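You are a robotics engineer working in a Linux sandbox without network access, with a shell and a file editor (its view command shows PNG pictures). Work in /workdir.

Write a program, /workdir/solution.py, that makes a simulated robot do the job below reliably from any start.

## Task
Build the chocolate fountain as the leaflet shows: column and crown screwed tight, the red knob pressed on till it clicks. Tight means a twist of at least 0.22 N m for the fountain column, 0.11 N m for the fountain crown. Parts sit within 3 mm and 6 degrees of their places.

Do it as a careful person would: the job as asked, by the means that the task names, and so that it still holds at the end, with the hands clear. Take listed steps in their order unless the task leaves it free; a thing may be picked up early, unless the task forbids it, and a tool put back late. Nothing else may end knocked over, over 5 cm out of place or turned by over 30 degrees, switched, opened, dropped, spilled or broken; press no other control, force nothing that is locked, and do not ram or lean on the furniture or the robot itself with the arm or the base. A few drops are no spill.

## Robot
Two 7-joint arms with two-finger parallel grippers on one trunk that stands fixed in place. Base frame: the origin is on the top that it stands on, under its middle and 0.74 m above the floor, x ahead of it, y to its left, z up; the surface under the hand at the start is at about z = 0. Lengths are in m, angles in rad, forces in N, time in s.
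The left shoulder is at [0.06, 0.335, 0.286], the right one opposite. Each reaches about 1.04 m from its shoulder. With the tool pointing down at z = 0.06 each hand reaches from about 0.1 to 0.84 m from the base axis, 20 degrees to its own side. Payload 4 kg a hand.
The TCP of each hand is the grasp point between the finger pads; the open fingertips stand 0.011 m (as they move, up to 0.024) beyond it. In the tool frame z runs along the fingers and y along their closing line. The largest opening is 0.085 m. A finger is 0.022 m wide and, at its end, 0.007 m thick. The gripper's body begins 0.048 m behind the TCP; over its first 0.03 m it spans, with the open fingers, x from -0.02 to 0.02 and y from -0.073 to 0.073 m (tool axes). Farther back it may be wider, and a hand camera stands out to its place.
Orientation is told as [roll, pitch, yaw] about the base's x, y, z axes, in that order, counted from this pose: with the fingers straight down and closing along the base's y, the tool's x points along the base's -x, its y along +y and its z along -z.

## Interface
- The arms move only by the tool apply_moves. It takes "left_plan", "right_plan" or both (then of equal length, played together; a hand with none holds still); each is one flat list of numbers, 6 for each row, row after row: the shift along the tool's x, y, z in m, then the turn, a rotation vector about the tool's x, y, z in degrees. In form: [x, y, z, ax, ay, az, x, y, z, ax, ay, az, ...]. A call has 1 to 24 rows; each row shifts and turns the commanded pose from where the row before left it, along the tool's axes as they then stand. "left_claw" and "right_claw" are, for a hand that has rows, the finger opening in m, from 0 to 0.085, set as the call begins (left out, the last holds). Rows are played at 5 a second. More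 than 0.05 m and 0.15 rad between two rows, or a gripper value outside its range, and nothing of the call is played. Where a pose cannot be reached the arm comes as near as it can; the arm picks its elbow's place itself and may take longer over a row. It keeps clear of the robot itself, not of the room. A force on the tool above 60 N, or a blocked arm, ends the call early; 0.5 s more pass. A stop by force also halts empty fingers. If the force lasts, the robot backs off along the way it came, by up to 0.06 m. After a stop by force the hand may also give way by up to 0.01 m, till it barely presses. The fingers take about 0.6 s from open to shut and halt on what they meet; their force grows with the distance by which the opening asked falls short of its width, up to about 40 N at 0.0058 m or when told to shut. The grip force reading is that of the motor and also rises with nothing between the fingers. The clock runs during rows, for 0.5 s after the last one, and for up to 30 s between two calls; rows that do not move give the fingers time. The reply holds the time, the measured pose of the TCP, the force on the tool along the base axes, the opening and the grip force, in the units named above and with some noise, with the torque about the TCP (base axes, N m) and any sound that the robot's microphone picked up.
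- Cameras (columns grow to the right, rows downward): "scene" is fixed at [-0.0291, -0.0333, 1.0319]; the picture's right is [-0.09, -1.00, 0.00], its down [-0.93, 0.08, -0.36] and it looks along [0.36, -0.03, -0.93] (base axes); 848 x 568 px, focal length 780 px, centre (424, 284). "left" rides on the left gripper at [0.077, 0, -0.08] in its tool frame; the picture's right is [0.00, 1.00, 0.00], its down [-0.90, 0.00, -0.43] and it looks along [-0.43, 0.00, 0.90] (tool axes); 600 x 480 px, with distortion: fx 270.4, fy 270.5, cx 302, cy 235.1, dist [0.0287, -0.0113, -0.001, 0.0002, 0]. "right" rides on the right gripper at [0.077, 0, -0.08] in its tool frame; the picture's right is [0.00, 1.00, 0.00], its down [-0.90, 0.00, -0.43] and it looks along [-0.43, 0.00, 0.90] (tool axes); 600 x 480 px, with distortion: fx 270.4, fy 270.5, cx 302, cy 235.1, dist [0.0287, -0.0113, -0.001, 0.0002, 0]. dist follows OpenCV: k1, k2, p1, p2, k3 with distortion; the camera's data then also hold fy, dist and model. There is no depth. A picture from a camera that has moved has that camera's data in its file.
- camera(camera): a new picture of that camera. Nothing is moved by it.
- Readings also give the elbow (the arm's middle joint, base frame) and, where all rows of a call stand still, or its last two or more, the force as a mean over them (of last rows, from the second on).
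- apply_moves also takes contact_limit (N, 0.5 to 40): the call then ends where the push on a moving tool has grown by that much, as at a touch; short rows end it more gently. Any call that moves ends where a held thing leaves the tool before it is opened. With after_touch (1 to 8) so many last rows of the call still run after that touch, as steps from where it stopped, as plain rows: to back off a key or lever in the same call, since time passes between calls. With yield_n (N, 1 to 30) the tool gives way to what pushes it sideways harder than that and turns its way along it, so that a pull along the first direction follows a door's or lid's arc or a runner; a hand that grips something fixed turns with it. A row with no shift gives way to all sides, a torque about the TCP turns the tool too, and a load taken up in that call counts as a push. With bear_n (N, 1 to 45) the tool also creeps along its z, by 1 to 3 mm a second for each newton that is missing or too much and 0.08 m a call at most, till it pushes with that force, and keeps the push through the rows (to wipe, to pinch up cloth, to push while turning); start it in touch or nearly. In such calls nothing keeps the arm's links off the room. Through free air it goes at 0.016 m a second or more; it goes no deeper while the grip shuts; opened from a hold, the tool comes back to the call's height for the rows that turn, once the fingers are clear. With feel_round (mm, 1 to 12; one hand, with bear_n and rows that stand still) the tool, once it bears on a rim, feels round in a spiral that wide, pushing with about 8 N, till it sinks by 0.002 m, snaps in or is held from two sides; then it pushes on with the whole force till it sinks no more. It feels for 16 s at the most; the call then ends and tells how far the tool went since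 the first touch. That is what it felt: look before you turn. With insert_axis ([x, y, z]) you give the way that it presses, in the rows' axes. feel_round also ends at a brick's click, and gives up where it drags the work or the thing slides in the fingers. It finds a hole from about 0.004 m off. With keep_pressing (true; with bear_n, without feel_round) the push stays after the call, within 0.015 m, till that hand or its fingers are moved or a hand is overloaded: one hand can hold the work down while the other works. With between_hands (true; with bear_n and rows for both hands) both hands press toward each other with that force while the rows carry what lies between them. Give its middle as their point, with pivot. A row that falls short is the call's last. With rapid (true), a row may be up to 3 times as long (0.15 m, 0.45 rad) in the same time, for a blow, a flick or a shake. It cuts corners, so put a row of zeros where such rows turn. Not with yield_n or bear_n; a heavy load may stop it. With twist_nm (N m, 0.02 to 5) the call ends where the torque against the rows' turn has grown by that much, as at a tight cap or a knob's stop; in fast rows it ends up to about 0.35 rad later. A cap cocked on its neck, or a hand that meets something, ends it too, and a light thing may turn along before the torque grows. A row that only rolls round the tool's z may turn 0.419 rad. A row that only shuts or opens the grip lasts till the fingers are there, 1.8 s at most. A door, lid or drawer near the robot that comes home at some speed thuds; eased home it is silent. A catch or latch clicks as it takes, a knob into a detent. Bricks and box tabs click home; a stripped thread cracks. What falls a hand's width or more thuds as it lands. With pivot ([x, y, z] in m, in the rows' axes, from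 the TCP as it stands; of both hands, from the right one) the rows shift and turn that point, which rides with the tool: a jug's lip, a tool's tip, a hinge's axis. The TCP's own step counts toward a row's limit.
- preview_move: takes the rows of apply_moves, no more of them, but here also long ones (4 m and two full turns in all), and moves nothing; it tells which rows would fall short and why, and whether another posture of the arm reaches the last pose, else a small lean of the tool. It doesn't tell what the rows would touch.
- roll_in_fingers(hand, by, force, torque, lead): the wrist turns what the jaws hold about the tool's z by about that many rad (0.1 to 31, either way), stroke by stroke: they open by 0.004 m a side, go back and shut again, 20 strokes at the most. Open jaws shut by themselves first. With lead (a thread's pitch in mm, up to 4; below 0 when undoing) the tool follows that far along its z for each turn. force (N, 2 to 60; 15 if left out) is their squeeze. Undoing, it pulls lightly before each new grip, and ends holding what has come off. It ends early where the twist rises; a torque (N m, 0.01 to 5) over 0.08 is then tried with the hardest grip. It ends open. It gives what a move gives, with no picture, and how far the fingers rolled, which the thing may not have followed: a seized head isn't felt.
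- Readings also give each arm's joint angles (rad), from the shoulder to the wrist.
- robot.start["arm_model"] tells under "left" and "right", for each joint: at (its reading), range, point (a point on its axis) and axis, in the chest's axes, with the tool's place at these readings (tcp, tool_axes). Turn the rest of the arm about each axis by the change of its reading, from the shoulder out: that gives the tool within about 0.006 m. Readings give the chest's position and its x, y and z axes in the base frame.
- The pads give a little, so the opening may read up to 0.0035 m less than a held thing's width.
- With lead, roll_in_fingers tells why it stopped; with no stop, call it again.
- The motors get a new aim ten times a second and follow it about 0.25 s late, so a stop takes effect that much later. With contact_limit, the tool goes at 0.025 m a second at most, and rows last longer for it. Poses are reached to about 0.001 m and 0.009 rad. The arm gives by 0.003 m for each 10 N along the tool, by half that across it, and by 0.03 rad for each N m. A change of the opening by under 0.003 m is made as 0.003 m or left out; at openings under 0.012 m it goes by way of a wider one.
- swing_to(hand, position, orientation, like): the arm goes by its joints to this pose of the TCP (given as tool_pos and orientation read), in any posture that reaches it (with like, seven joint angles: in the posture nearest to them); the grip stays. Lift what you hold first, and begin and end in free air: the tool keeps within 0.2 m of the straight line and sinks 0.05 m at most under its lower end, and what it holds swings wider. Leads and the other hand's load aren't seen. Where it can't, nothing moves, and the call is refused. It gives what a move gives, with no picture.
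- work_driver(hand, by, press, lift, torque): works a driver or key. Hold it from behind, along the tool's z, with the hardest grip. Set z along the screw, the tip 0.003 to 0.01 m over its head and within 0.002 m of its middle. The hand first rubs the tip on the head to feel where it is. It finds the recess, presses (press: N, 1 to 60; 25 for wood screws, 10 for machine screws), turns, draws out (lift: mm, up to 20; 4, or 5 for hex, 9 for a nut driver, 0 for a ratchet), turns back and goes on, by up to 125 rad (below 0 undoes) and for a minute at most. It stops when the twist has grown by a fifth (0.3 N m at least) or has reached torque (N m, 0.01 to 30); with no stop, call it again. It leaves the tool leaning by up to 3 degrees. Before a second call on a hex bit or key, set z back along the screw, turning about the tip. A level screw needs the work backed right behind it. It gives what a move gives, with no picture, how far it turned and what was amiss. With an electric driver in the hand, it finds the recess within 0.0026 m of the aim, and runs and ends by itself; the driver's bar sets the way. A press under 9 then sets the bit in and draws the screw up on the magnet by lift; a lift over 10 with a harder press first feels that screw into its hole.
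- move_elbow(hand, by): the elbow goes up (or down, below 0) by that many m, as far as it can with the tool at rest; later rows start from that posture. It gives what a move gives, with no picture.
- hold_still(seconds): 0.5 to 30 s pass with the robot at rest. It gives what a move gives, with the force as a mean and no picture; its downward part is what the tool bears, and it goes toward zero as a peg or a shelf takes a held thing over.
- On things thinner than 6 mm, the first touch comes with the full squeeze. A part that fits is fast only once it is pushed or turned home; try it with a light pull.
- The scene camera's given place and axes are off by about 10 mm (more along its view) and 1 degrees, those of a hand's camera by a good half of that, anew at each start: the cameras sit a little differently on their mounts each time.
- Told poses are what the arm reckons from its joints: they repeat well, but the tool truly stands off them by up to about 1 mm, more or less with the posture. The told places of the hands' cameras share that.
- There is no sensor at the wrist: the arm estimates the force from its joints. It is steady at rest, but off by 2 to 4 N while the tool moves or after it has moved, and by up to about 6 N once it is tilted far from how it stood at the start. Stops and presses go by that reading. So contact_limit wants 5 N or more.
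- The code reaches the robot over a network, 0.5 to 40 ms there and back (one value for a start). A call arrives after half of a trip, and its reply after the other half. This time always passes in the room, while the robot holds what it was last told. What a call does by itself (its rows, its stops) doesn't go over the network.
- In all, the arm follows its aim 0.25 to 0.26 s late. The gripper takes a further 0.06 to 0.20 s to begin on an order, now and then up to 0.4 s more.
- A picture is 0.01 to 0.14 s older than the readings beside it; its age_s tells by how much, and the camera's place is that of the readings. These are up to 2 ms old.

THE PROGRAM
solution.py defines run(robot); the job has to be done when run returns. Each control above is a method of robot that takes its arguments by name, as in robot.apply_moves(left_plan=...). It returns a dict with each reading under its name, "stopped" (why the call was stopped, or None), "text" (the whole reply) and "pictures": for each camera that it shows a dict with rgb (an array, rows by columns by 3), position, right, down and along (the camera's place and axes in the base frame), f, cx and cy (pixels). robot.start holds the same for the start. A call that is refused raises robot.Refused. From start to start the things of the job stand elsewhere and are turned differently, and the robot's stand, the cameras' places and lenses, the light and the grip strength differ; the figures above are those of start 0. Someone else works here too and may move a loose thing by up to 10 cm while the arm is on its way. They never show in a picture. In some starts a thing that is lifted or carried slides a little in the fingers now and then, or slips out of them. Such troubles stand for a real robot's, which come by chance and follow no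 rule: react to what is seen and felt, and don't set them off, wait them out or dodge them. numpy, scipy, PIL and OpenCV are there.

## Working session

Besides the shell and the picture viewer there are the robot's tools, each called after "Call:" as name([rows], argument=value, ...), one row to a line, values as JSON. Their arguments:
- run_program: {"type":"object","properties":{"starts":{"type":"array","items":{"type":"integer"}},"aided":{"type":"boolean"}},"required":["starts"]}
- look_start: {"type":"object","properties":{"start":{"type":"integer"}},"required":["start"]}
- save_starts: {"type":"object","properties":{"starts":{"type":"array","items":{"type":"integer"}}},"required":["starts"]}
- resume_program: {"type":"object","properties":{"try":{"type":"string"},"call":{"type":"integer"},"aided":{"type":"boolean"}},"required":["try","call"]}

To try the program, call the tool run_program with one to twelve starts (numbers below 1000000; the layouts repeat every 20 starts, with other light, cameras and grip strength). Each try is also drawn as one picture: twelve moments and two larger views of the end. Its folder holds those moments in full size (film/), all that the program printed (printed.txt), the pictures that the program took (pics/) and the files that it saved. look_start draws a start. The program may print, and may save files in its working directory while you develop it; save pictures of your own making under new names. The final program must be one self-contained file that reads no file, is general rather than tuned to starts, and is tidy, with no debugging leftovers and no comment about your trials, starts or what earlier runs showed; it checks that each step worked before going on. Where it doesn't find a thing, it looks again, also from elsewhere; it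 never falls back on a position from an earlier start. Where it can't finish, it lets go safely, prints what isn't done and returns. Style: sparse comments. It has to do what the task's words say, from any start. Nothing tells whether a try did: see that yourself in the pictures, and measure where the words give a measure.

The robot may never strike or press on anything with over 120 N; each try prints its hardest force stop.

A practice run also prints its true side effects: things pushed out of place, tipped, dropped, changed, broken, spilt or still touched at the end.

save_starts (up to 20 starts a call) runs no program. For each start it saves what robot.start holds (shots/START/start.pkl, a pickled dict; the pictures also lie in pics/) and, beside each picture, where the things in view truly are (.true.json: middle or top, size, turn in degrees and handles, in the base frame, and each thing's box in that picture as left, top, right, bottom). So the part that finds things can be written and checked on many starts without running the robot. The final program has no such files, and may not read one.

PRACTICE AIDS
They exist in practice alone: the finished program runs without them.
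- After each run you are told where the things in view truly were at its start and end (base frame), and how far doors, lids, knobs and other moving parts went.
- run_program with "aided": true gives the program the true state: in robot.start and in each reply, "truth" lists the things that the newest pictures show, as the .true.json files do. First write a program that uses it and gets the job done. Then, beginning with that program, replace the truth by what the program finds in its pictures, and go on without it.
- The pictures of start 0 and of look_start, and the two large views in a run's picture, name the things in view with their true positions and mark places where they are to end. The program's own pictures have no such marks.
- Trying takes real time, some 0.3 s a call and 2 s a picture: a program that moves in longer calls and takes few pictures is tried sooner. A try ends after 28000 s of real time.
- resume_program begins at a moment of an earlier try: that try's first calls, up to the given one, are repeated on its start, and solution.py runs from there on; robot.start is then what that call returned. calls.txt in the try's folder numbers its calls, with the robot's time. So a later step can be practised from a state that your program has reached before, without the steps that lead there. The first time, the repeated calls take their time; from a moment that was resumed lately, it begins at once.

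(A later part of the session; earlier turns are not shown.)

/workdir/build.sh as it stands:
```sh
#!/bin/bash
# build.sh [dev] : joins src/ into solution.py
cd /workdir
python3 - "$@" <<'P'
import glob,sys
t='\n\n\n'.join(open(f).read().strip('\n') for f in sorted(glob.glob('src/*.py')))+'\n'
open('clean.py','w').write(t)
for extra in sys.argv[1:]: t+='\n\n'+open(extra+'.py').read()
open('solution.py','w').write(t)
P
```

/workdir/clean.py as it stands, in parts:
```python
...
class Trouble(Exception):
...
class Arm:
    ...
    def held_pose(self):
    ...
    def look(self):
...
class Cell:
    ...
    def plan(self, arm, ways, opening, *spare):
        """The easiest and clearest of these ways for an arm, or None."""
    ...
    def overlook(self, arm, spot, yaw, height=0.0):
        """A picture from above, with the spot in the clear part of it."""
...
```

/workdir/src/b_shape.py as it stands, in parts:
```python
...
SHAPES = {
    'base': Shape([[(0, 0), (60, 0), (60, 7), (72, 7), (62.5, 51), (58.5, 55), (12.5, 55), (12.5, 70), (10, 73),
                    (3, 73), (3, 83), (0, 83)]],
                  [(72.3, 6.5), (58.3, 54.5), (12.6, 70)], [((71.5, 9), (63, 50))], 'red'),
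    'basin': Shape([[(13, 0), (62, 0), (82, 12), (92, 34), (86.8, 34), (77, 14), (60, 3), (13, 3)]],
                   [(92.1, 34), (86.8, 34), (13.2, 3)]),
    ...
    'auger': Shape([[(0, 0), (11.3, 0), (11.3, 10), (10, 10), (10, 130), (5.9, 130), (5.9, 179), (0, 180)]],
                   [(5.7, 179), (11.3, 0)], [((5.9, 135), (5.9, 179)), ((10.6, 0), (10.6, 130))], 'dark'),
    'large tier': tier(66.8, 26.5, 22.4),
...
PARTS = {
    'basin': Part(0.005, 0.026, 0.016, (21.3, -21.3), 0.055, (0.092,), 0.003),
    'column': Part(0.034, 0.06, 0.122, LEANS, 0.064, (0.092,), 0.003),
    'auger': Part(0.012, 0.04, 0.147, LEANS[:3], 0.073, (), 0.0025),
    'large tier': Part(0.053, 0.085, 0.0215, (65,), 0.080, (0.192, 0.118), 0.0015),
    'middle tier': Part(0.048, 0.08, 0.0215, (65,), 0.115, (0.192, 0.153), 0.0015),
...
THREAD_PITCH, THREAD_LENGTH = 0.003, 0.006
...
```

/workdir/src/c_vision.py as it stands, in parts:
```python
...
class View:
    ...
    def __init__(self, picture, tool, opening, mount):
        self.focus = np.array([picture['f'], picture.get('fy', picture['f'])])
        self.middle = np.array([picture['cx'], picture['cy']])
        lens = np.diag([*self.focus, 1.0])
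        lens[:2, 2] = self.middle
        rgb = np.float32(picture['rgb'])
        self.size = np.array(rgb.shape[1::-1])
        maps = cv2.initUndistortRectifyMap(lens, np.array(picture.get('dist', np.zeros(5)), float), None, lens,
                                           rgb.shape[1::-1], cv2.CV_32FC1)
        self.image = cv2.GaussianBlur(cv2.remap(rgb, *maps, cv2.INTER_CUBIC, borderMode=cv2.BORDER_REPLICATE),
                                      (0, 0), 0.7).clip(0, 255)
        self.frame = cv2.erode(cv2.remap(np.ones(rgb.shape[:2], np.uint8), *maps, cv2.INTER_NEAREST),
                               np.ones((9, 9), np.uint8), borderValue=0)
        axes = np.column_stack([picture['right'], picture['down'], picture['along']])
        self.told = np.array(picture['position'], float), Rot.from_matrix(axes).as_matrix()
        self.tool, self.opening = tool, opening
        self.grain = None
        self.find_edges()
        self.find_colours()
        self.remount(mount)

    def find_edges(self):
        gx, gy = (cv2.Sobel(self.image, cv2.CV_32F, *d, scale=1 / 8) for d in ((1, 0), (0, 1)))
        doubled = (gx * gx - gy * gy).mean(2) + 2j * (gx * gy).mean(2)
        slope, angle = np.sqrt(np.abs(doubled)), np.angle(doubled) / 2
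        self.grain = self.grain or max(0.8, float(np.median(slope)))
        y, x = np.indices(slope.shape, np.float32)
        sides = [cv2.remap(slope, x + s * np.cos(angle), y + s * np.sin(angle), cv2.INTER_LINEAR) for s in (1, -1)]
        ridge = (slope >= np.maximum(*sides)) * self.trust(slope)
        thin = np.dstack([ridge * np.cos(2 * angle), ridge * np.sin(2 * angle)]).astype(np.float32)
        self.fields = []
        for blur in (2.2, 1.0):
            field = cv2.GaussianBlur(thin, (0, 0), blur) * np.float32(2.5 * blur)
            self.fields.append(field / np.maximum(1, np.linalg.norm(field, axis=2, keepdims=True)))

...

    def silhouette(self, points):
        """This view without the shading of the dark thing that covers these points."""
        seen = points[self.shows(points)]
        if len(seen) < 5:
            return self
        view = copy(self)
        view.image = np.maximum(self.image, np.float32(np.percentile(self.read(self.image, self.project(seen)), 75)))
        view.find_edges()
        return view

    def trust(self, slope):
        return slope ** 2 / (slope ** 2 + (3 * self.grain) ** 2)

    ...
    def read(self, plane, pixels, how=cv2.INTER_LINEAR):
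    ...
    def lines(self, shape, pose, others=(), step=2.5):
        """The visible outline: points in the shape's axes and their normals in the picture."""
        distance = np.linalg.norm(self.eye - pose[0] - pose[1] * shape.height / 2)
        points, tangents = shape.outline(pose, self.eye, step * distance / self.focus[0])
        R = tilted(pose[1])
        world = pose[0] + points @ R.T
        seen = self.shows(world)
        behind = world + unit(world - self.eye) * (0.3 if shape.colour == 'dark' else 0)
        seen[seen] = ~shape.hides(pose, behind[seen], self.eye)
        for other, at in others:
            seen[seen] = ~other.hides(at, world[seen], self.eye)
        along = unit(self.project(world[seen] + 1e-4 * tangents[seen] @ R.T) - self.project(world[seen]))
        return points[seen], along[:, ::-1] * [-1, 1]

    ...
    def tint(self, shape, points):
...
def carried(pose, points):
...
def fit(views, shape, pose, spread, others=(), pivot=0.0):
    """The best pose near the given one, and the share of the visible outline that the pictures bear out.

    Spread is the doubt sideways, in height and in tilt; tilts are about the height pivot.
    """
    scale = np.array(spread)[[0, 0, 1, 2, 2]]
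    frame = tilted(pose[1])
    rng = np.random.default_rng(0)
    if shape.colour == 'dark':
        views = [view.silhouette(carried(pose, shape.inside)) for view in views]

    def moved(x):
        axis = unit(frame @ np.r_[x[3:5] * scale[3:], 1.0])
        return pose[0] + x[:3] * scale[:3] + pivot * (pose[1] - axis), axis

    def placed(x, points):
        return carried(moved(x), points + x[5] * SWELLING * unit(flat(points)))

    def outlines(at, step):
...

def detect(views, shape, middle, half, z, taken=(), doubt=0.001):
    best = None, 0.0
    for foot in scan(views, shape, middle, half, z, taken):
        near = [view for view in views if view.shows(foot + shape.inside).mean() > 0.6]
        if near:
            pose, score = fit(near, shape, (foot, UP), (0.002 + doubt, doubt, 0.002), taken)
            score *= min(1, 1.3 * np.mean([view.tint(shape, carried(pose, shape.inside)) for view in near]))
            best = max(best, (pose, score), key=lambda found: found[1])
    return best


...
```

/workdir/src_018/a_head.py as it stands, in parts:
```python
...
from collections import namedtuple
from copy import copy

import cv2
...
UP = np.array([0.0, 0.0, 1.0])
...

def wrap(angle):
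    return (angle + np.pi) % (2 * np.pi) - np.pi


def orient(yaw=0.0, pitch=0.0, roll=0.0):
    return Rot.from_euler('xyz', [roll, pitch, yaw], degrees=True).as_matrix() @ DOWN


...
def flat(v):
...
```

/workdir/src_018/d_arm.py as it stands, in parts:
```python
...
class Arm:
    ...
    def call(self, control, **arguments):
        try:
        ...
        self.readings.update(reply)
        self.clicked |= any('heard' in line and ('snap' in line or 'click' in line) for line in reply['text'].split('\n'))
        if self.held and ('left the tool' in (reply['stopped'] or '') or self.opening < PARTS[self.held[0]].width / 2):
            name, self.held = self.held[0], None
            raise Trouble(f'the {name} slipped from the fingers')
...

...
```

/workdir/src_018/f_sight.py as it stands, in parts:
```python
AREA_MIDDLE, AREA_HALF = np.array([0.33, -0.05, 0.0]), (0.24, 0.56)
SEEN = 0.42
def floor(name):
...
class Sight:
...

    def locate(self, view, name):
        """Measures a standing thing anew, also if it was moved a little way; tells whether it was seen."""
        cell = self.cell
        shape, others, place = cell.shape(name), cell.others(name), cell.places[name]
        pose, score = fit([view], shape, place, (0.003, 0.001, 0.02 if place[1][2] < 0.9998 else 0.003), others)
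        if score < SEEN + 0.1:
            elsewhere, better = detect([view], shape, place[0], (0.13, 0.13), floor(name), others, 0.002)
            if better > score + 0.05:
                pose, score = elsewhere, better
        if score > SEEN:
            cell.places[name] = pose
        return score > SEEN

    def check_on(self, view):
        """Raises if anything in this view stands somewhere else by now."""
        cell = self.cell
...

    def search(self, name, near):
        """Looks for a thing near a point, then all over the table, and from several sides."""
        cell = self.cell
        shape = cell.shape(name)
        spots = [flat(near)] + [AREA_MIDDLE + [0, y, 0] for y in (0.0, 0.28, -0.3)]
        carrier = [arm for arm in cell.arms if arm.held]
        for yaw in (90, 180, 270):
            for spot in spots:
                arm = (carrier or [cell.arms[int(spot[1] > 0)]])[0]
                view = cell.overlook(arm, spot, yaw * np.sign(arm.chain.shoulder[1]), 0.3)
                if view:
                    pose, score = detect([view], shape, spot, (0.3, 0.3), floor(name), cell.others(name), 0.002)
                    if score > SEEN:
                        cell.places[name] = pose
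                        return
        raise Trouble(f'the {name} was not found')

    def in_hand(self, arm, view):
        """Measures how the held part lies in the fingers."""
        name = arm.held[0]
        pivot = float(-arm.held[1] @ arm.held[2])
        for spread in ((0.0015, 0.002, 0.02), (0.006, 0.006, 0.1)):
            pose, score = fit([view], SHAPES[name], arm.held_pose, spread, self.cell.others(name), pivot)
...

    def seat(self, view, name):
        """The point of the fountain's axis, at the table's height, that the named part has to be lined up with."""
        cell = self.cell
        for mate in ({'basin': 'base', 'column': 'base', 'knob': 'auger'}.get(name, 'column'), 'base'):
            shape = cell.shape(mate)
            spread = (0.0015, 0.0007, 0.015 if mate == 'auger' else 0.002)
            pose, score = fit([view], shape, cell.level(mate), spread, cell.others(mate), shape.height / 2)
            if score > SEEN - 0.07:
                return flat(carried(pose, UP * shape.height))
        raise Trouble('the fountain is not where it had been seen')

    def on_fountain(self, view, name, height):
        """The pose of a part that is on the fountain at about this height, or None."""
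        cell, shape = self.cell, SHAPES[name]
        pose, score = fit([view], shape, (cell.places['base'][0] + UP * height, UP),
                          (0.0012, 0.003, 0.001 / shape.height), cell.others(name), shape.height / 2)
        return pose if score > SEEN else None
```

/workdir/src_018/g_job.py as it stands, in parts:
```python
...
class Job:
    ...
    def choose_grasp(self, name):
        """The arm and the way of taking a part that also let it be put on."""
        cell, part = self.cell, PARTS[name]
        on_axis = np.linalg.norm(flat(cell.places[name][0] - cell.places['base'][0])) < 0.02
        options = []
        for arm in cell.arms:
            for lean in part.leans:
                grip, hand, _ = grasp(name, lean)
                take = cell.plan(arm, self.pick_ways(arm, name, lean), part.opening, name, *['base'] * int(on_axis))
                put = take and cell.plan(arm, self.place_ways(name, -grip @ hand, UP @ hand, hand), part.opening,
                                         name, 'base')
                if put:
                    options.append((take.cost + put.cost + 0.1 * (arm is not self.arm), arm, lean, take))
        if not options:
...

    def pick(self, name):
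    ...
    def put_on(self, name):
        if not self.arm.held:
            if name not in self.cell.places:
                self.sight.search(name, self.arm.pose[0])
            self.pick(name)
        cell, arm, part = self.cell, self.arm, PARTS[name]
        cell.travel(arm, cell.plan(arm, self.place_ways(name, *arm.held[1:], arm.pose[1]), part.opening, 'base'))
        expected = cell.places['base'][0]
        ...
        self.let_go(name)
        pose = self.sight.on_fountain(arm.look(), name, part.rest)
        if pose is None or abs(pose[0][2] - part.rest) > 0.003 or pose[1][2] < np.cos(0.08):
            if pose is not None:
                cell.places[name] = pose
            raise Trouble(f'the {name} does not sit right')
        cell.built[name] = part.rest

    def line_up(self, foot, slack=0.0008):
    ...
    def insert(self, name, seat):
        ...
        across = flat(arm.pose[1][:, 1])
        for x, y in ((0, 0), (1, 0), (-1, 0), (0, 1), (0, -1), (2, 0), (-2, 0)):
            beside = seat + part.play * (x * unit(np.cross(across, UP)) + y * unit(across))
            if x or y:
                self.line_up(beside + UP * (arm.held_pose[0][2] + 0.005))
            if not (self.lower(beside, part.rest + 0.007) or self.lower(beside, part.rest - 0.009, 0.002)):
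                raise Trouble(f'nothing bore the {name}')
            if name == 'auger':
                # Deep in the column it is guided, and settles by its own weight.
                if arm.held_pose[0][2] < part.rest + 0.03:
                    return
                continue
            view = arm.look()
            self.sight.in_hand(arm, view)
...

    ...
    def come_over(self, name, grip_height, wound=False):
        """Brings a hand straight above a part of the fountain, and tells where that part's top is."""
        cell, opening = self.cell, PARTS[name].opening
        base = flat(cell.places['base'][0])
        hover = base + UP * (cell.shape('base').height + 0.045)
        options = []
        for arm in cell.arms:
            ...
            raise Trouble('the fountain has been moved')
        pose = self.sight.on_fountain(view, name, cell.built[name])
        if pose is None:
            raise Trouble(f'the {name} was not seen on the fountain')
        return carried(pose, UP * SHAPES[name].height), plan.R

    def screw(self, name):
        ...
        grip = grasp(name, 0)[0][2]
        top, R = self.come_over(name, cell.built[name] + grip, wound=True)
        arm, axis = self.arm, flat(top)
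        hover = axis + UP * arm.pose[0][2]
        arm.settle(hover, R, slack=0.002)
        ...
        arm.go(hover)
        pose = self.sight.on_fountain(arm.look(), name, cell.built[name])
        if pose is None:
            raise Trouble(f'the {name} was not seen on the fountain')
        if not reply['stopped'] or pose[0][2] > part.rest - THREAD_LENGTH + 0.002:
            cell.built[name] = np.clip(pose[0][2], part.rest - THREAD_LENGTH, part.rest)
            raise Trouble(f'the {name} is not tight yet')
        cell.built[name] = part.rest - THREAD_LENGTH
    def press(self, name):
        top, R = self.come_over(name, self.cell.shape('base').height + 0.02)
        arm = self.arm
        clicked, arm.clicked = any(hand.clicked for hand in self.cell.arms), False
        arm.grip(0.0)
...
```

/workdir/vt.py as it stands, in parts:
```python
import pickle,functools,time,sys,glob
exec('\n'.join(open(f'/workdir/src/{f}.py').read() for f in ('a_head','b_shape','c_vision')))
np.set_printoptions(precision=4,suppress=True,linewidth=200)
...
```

```bash
cd /workdir; python3 - <<'P'
def sub(f,*pairs):
    t=open(f).read()
    for a,b in pairs:
        assert t.count(a)==1,(f,a,t.count(a))
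        t=t.replace(a,b)
    open(f,'w').write(t)
t=open('src/c_vision.py').read()
a=t.index("    def silhouette("); b=t.index("    def trust(")
open('src/c_vision.py','w').write(t[:a]+t[b:])
sub('src/c_vision.py',
("""    if shape.colour == 'dark':
        views = [view.silhouette(carried(pose, shape.inside)) for view in views]
""",""),
("        self.grain = None\n",""),
("self.grain or max(","max("),
('''"""The visible outline: points in the shape's axes and their normals in the picture."""''',
 '''"""Visible outline points in the shape's axes, and their normals in the picture. Dark shapes show only a contour."""'''),
("taken=(), doubt=0.001):","taken=(), doubt=0.0005):"),
)
sub('src/a_head.py',("from copy import copy\n",""))
sub('src/b_shape.py',("[(5.7, 179), (11.3, 0)]","[(5.7, 179), (5.75, 178.9), (11.3, 0)]"))
t=open('src/f_sight.py').read()
a=t.index("    def locate("); b=t.index("    def check_on(")
t=t[:a]+'''    def locate(self, view, name):
        """Measures a standing thing anew, also if it was moved a little way; tells whether it was seen."""
        cell = self.cell
        shape, others, place = cell.shape(name), cell.others(name), cell.places[name]
        upright = place[1][2] > 0.9998
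        pose, score = fit([view], shape, place, (0.0015, 0.0004, 0.002) if upright else (0.002, 0.001, 0.02), others)
        if score < SEEN + 0.1:
            elsewhere, better = detect([view], shape, place[0], (0.13, 0.13), floor(name), others)
            if better > score + 0.12:
                pose, score = elsewhere, better
        if score > SEEN:
            cell.places[name] = pose
        return score > SEEN

'''+t[b:]
a=t.index("    def search("); b=t.index("    def in_hand(")
t=t[:a]+'''    def search(self, name, near):
        """Looks for a thing near a point, then all over the table. It has to be seen there from two sides."""
        cell = self.cell
        shape, others = cell.shape(name), cell.others(name)
        carrier = [arm for arm in cell.arms if arm.held]
        for yaws in ((90, 180), (270, 0)):
            for spot in [flat(near)] + [AREA_MIDDLE + [0, y, 0] for y in (0.0, 0.28, -0.3)]:
                arm = (carrier or [cell.arms[int(spot[1] > 0)]])[0]
                side = np.sign(arm.chain.shoulder[1])
                for yaw in yaws:
                    view = cell.overlook(arm, spot, side * yaw, 0.3)
                    pose, score = detect([view] if view else [], shape, AREA_MIDDLE, AREA_HALF, floor(name), others)
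                    second = score > SEEN - 0.07 and cell.overlook(arm, pose[0], side * (yaw + 90))
                    if second:
                        pose, score = fit([view, second], shape, pose, (0.002, 0.002, 0.003), others)
                        if min(score, fit([second], shape, pose, (0.001, 0.0004, 0.002), others)[1]) > SEEN:
                            cell.places[name] = pose
                            return
        raise Trouble(f'the {name} was not found')

'''+t[b:]
a=t.index("    def seat("); b=t.index("    def on_fountain(")
t=t[:a]+'''    def seat(self, view, name):
        """The point of the fountain's axis, at the table's height, that the named part has to be lined up with."""
        cell = self.cell
        axis, seen = flat(cell.places['base'][0]), False
        for mate in {'basin': ['base'], 'column': ['base'], 'knob': ['crown', 'auger']}.get(name, ['base', 'column']):
            shape = cell.shape(mate)
            pose, score = fit([view], shape, (axis + UP * cell.built[mate], UP), (0.0015, 0.0005, 0.002),
                              cell.others(mate), shape.height / 2)
            if score > SEEN - 0.07:
                axis, seen = flat(carried(pose, UP * shape.height)), True
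        if not seen:
            raise Trouble('the fountain is not where it had been seen')
        return axis

'''+t[b:]
t=t.replace("for spread in ((0.0015, 0.002, 0.02), (0.006, 0.006, 0.1)):","for spread in ((0.001, 0.002, 0.02), (0.005, 0.006, 0.1)):")
t=t.replace("""        return pose if score > SEEN else None""","""        return pose if score > SEEN and view.tint(shape, carried(pose, shape.inside[-8:])) > 0.3 else None""") if 0 else t
open('src/f_sight.py','w').write(t)
sub('src/g_job.py',
("""        for x, y in ((0, 0), (1, 0), (-1, 0), (0, 1), (0, -1), (2, 0), (-2, 0)):
""","""        for tries, (x, y) in enumerate(((0, 0), (0, 0), (1, 0), (-1, 0), (0, 1), (0, -1), (2, 0), (-2, 0))):
"""),
("            if x or y:\n","            if tries:\n"),
("""            if name == 'auger':
                # Deep in the column it is guided, and settles by its own weight.
                if arm.held_pose[0][2] < part.rest + 0.03:
                    return
                continue
""","""            # Deep in the column the auger is guided, and settles by its own weight.
            if name == 'auger' and arm.held_pose[0][2] < part.rest + 0.02:
                return
"""),
("""        if not self.arm.held:
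            if name not in self.cell.places:
                self.sight.search(name, self.arm.pose[0])
            self.pick(name)
        cell, arm, part = self.cell, self.arm, PARTS[name]
""","""        cell, part = self.cell, PARTS[name]
        if not self.arm.held and name not in cell.places:
            near = self.arm.pose[0]
            if self.sits(self.come_over(name, cell.ceiling)[0], name):
                return
            if name not in cell.places:
                self.sight.search(name, near)
        if not self.arm.held:
            self.pick(name)
        arm = self.arm
"""),
("""        pose = self.sight.on_fountain(arm.look(), name, part.rest)
        if pose is None or abs(pose[0][2] - part.rest) > 0.003 or pose[1][2] < np.cos(0.08):
            if pose is not None:
                cell.places[name] = pose
            raise Trouble(f'the {name} does not sit right')
        cell.built[name] = part.rest
""","""        if not self.sits(arm.look(), name):
            raise Trouble(f'the {name} does not sit right')

    def sits(self, view, name):
        \"\"\"Tells whether a part rests on its seat, and notes what is seen of it.\"\"\"
        cell, rest = self.cell, PARTS[name].rest
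        pose = self.sight.on_fountain(view, name, rest)
        if pose and abs(pose[0][2] - rest) < 0.003 and pose[1][2] > np.cos(0.08):
            cell.built[name] = rest
        elif pose:
            cell.places[name] = pose
        return name in cell.built
"""),
('''"""Brings a hand straight above a part of the fountain, and tells where that part's top is."""''','''"""Brings a hand straight above the fountain, and gives its view from there."""'''),
("""        hover = base + UP * (cell.shape('base').height + 0.045)
""","""        hover = base + UP * max(cell.shape('base').height, PARTS[name].rest + SHAPES[name].height) + UP * 0.045
"""),
("""        pose = self.sight.on_fountain(view, name, cell.built[name])
        if pose is None:
            raise Trouble(f'the {name} was not seen on the fountain')
        return carried(pose, UP * SHAPES[name].height), plan.R
""","""        return view, plan.R

    def top_of(self, view, name):
        pose = self.sight.on_fountain(view, name, self.cell.built[name])
        if pose is None:
            raise Trouble(f'the {name} was not seen on the fountain')
        return carried(pose, UP * SHAPES[name].height)
"""),
("""        top, R = self.come_over(name, cell.built[name] + grip, wound=True)
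        arm, axis = self.arm, flat(top)
""","""        view, R = self.come_over(name, cell.built[name] + grip, wound=True)
        arm, axis = self.arm, flat(self.top_of(view, name))
"""),
("""        pose = self.sight.on_fountain(arm.look(), name, cell.built[name])
        if pose is None:
            raise Trouble(f'the {name} was not seen on the fountain')
        if not reply['stopped'] or pose[0][2] > part.rest - THREAD_LENGTH + 0.002:
            cell.built[name] = np.clip(pose[0][2], part.rest - THREAD_LENGTH, part.rest)
""","""        height = self.top_of(arm.look(), name)[2] - SHAPES[name].height
        if not reply['stopped'] or height > part.rest - THREAD_LENGTH + 0.002:
            cell.built[name] = np.clip(height, part.rest - THREAD_LENGTH, part.rest)
"""),
("""        top, R = self.come_over(name, self.cell.shape('base').height + 0.02)
        arm = self.arm
""","""        view, R = self.come_over(name, self.cell.shape('base').height + 0.02)
        arm, top = self.arm, self.top_of(view, name)
"""),
)
P
sed -i 's/^import pickle,functools,time,sys,glob/import pickle,functools,time,sys,glob\nfrom copy import copy/' vt.py
./build.sh dev; python3 -c "import solution"; cat > lint.py <<'P'
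import ast,builtins,sys
src=open('clean.py').read(); tree=ast.parse(src)
import symtable
def walk(t,top):
    for s in t.get_symbols():
        if s.is_global() and s.is_referenced() and s.get_name() not in top and not hasattr(builtins,s.get_name()): print('undefined',s.get_name(),'in',t.get_name())
        if t.get_type()=='function' and s.is_local() and s.is_assigned() and not s.is_referenced() and s.get_name()!='_' and not any(s.get_name() in [x.get_name() for x in c.get_symbols()] for c in t.get_children()): print('unused',s.get_name(),'in',t.get_name())
    for c in t.get_children(): walk(c,top)
T=symtable.symtable(src,'clean.py','exec'); top={s.get_name() for s in T.get_symbols() if s.is_assigned() or s.is_imported() or s.is_namespace()}
walk(T,top)
import re
for n in sorted(top|{f.name for f in ast.walk(tree) if isinstance(f,ast.FunctionDef)}):
    if len(re.findall(r'\b'+n+r'\b',src))<2 and n not in('run','__init__'): print('never used',n)
for i,l in enumerate(src.split('\n')):
    if len(l)>120: print('long',i+1,len(l),l[:60])
P
python3 lint.py
```

```text
unused y in find_edges
unused x in find_edges
unused s in remount
unused reach in polish
unused at in genexpr
unused feet in misfit
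unused joints in body
unused w in body
unused tip in body
unused readings in __init__
unused hover in come_over
never used wrap
long 132 121                    [(5.7, 179), (5.75, 178.9), (11.3, 0)], [
long 258 124         """Visible outline points in the shape's axes, and t
long 524 122         self.clicked |= any('heard' in line and ('snap' in l
```

```bash
cd /workdir; cat > ed.py <<'P'
def sub(f,*pairs):
    f='/workdir/src/'+f+'.py' if '/' not in f and '.' not in f else f
    t=open(f).read()
    for a,b in pairs:
        assert t.count(a)==1,(f,a,t.count(a))
        t=t.replace(a,b)
    open(f,'w').write(t)
def between(f,a,b,new):
    f='/workdir/src/'+f+'.py'
    t=open(f).read(); i=t.index(a); j=t.index(b,i) if b else len(t)
    open(f,'w').write(t[:i]+new+t[j:])
P
python3 - <<'P'
from ed import *
sub('g_job',("hover = base + UP * max(cell.shape('base').height, PARTS[name].rest + SHAPES[name].height) + UP * 0.045","hover = base + UP * max(cell.ceiling + 0.025, cell.built.get(name, PARTS[name].rest) + SHAPES[name].height + 0.045)"),
("""        hover = base + UP * max(cell.ceiling + 0.025, cell.built.get(name, PARTS[name].rest) + SHAPES[name].height + 0.045)
""","""        top = cell.built.get(name, PARTS[name].rest) + SHAPES[name].height
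        hover = base + UP * max(cell.ceiling + 0.025, top + 0.045)
"""))
between('a_head','def wrap(','def orient(','')
sub('b_shape',("[(5.7, 179), (5.75, 178.9), (11.3, 0)], [((5.9, 135), (5.9, 179)), ((10.6, 0), (10.6, 130))], 'dark'),","[(5.7, 179), (5.75, 178.9), (11.3, 0)], [((5.9, 135), (5.9, 179)), ((10.6, 0), (10.6, 130))],\n                   'dark'),"))
sub('c_vision',("Visible outline points in the shape's axes, and their normals in the picture. Dark shapes show only a contour.","Visible outline points in the shape's axes, and their normals. Dark shapes show only their contour."))
sub('d_arm',("""        self.clicked |= any('heard' in line and ('snap' in line or 'click' in line) for line in reply['text'].split('\\n'))
""","""        sounds = ' '.join(line for line in reply['text'].split('\\n') if 'heard' in line)
        self.clicked |= 'snap' in sounds or 'click' in sounds
"""))
P
./build.sh dev; python3 -c "import solution"; python3 lint.py | grep -v ^unused
```

```text
(no output)
```

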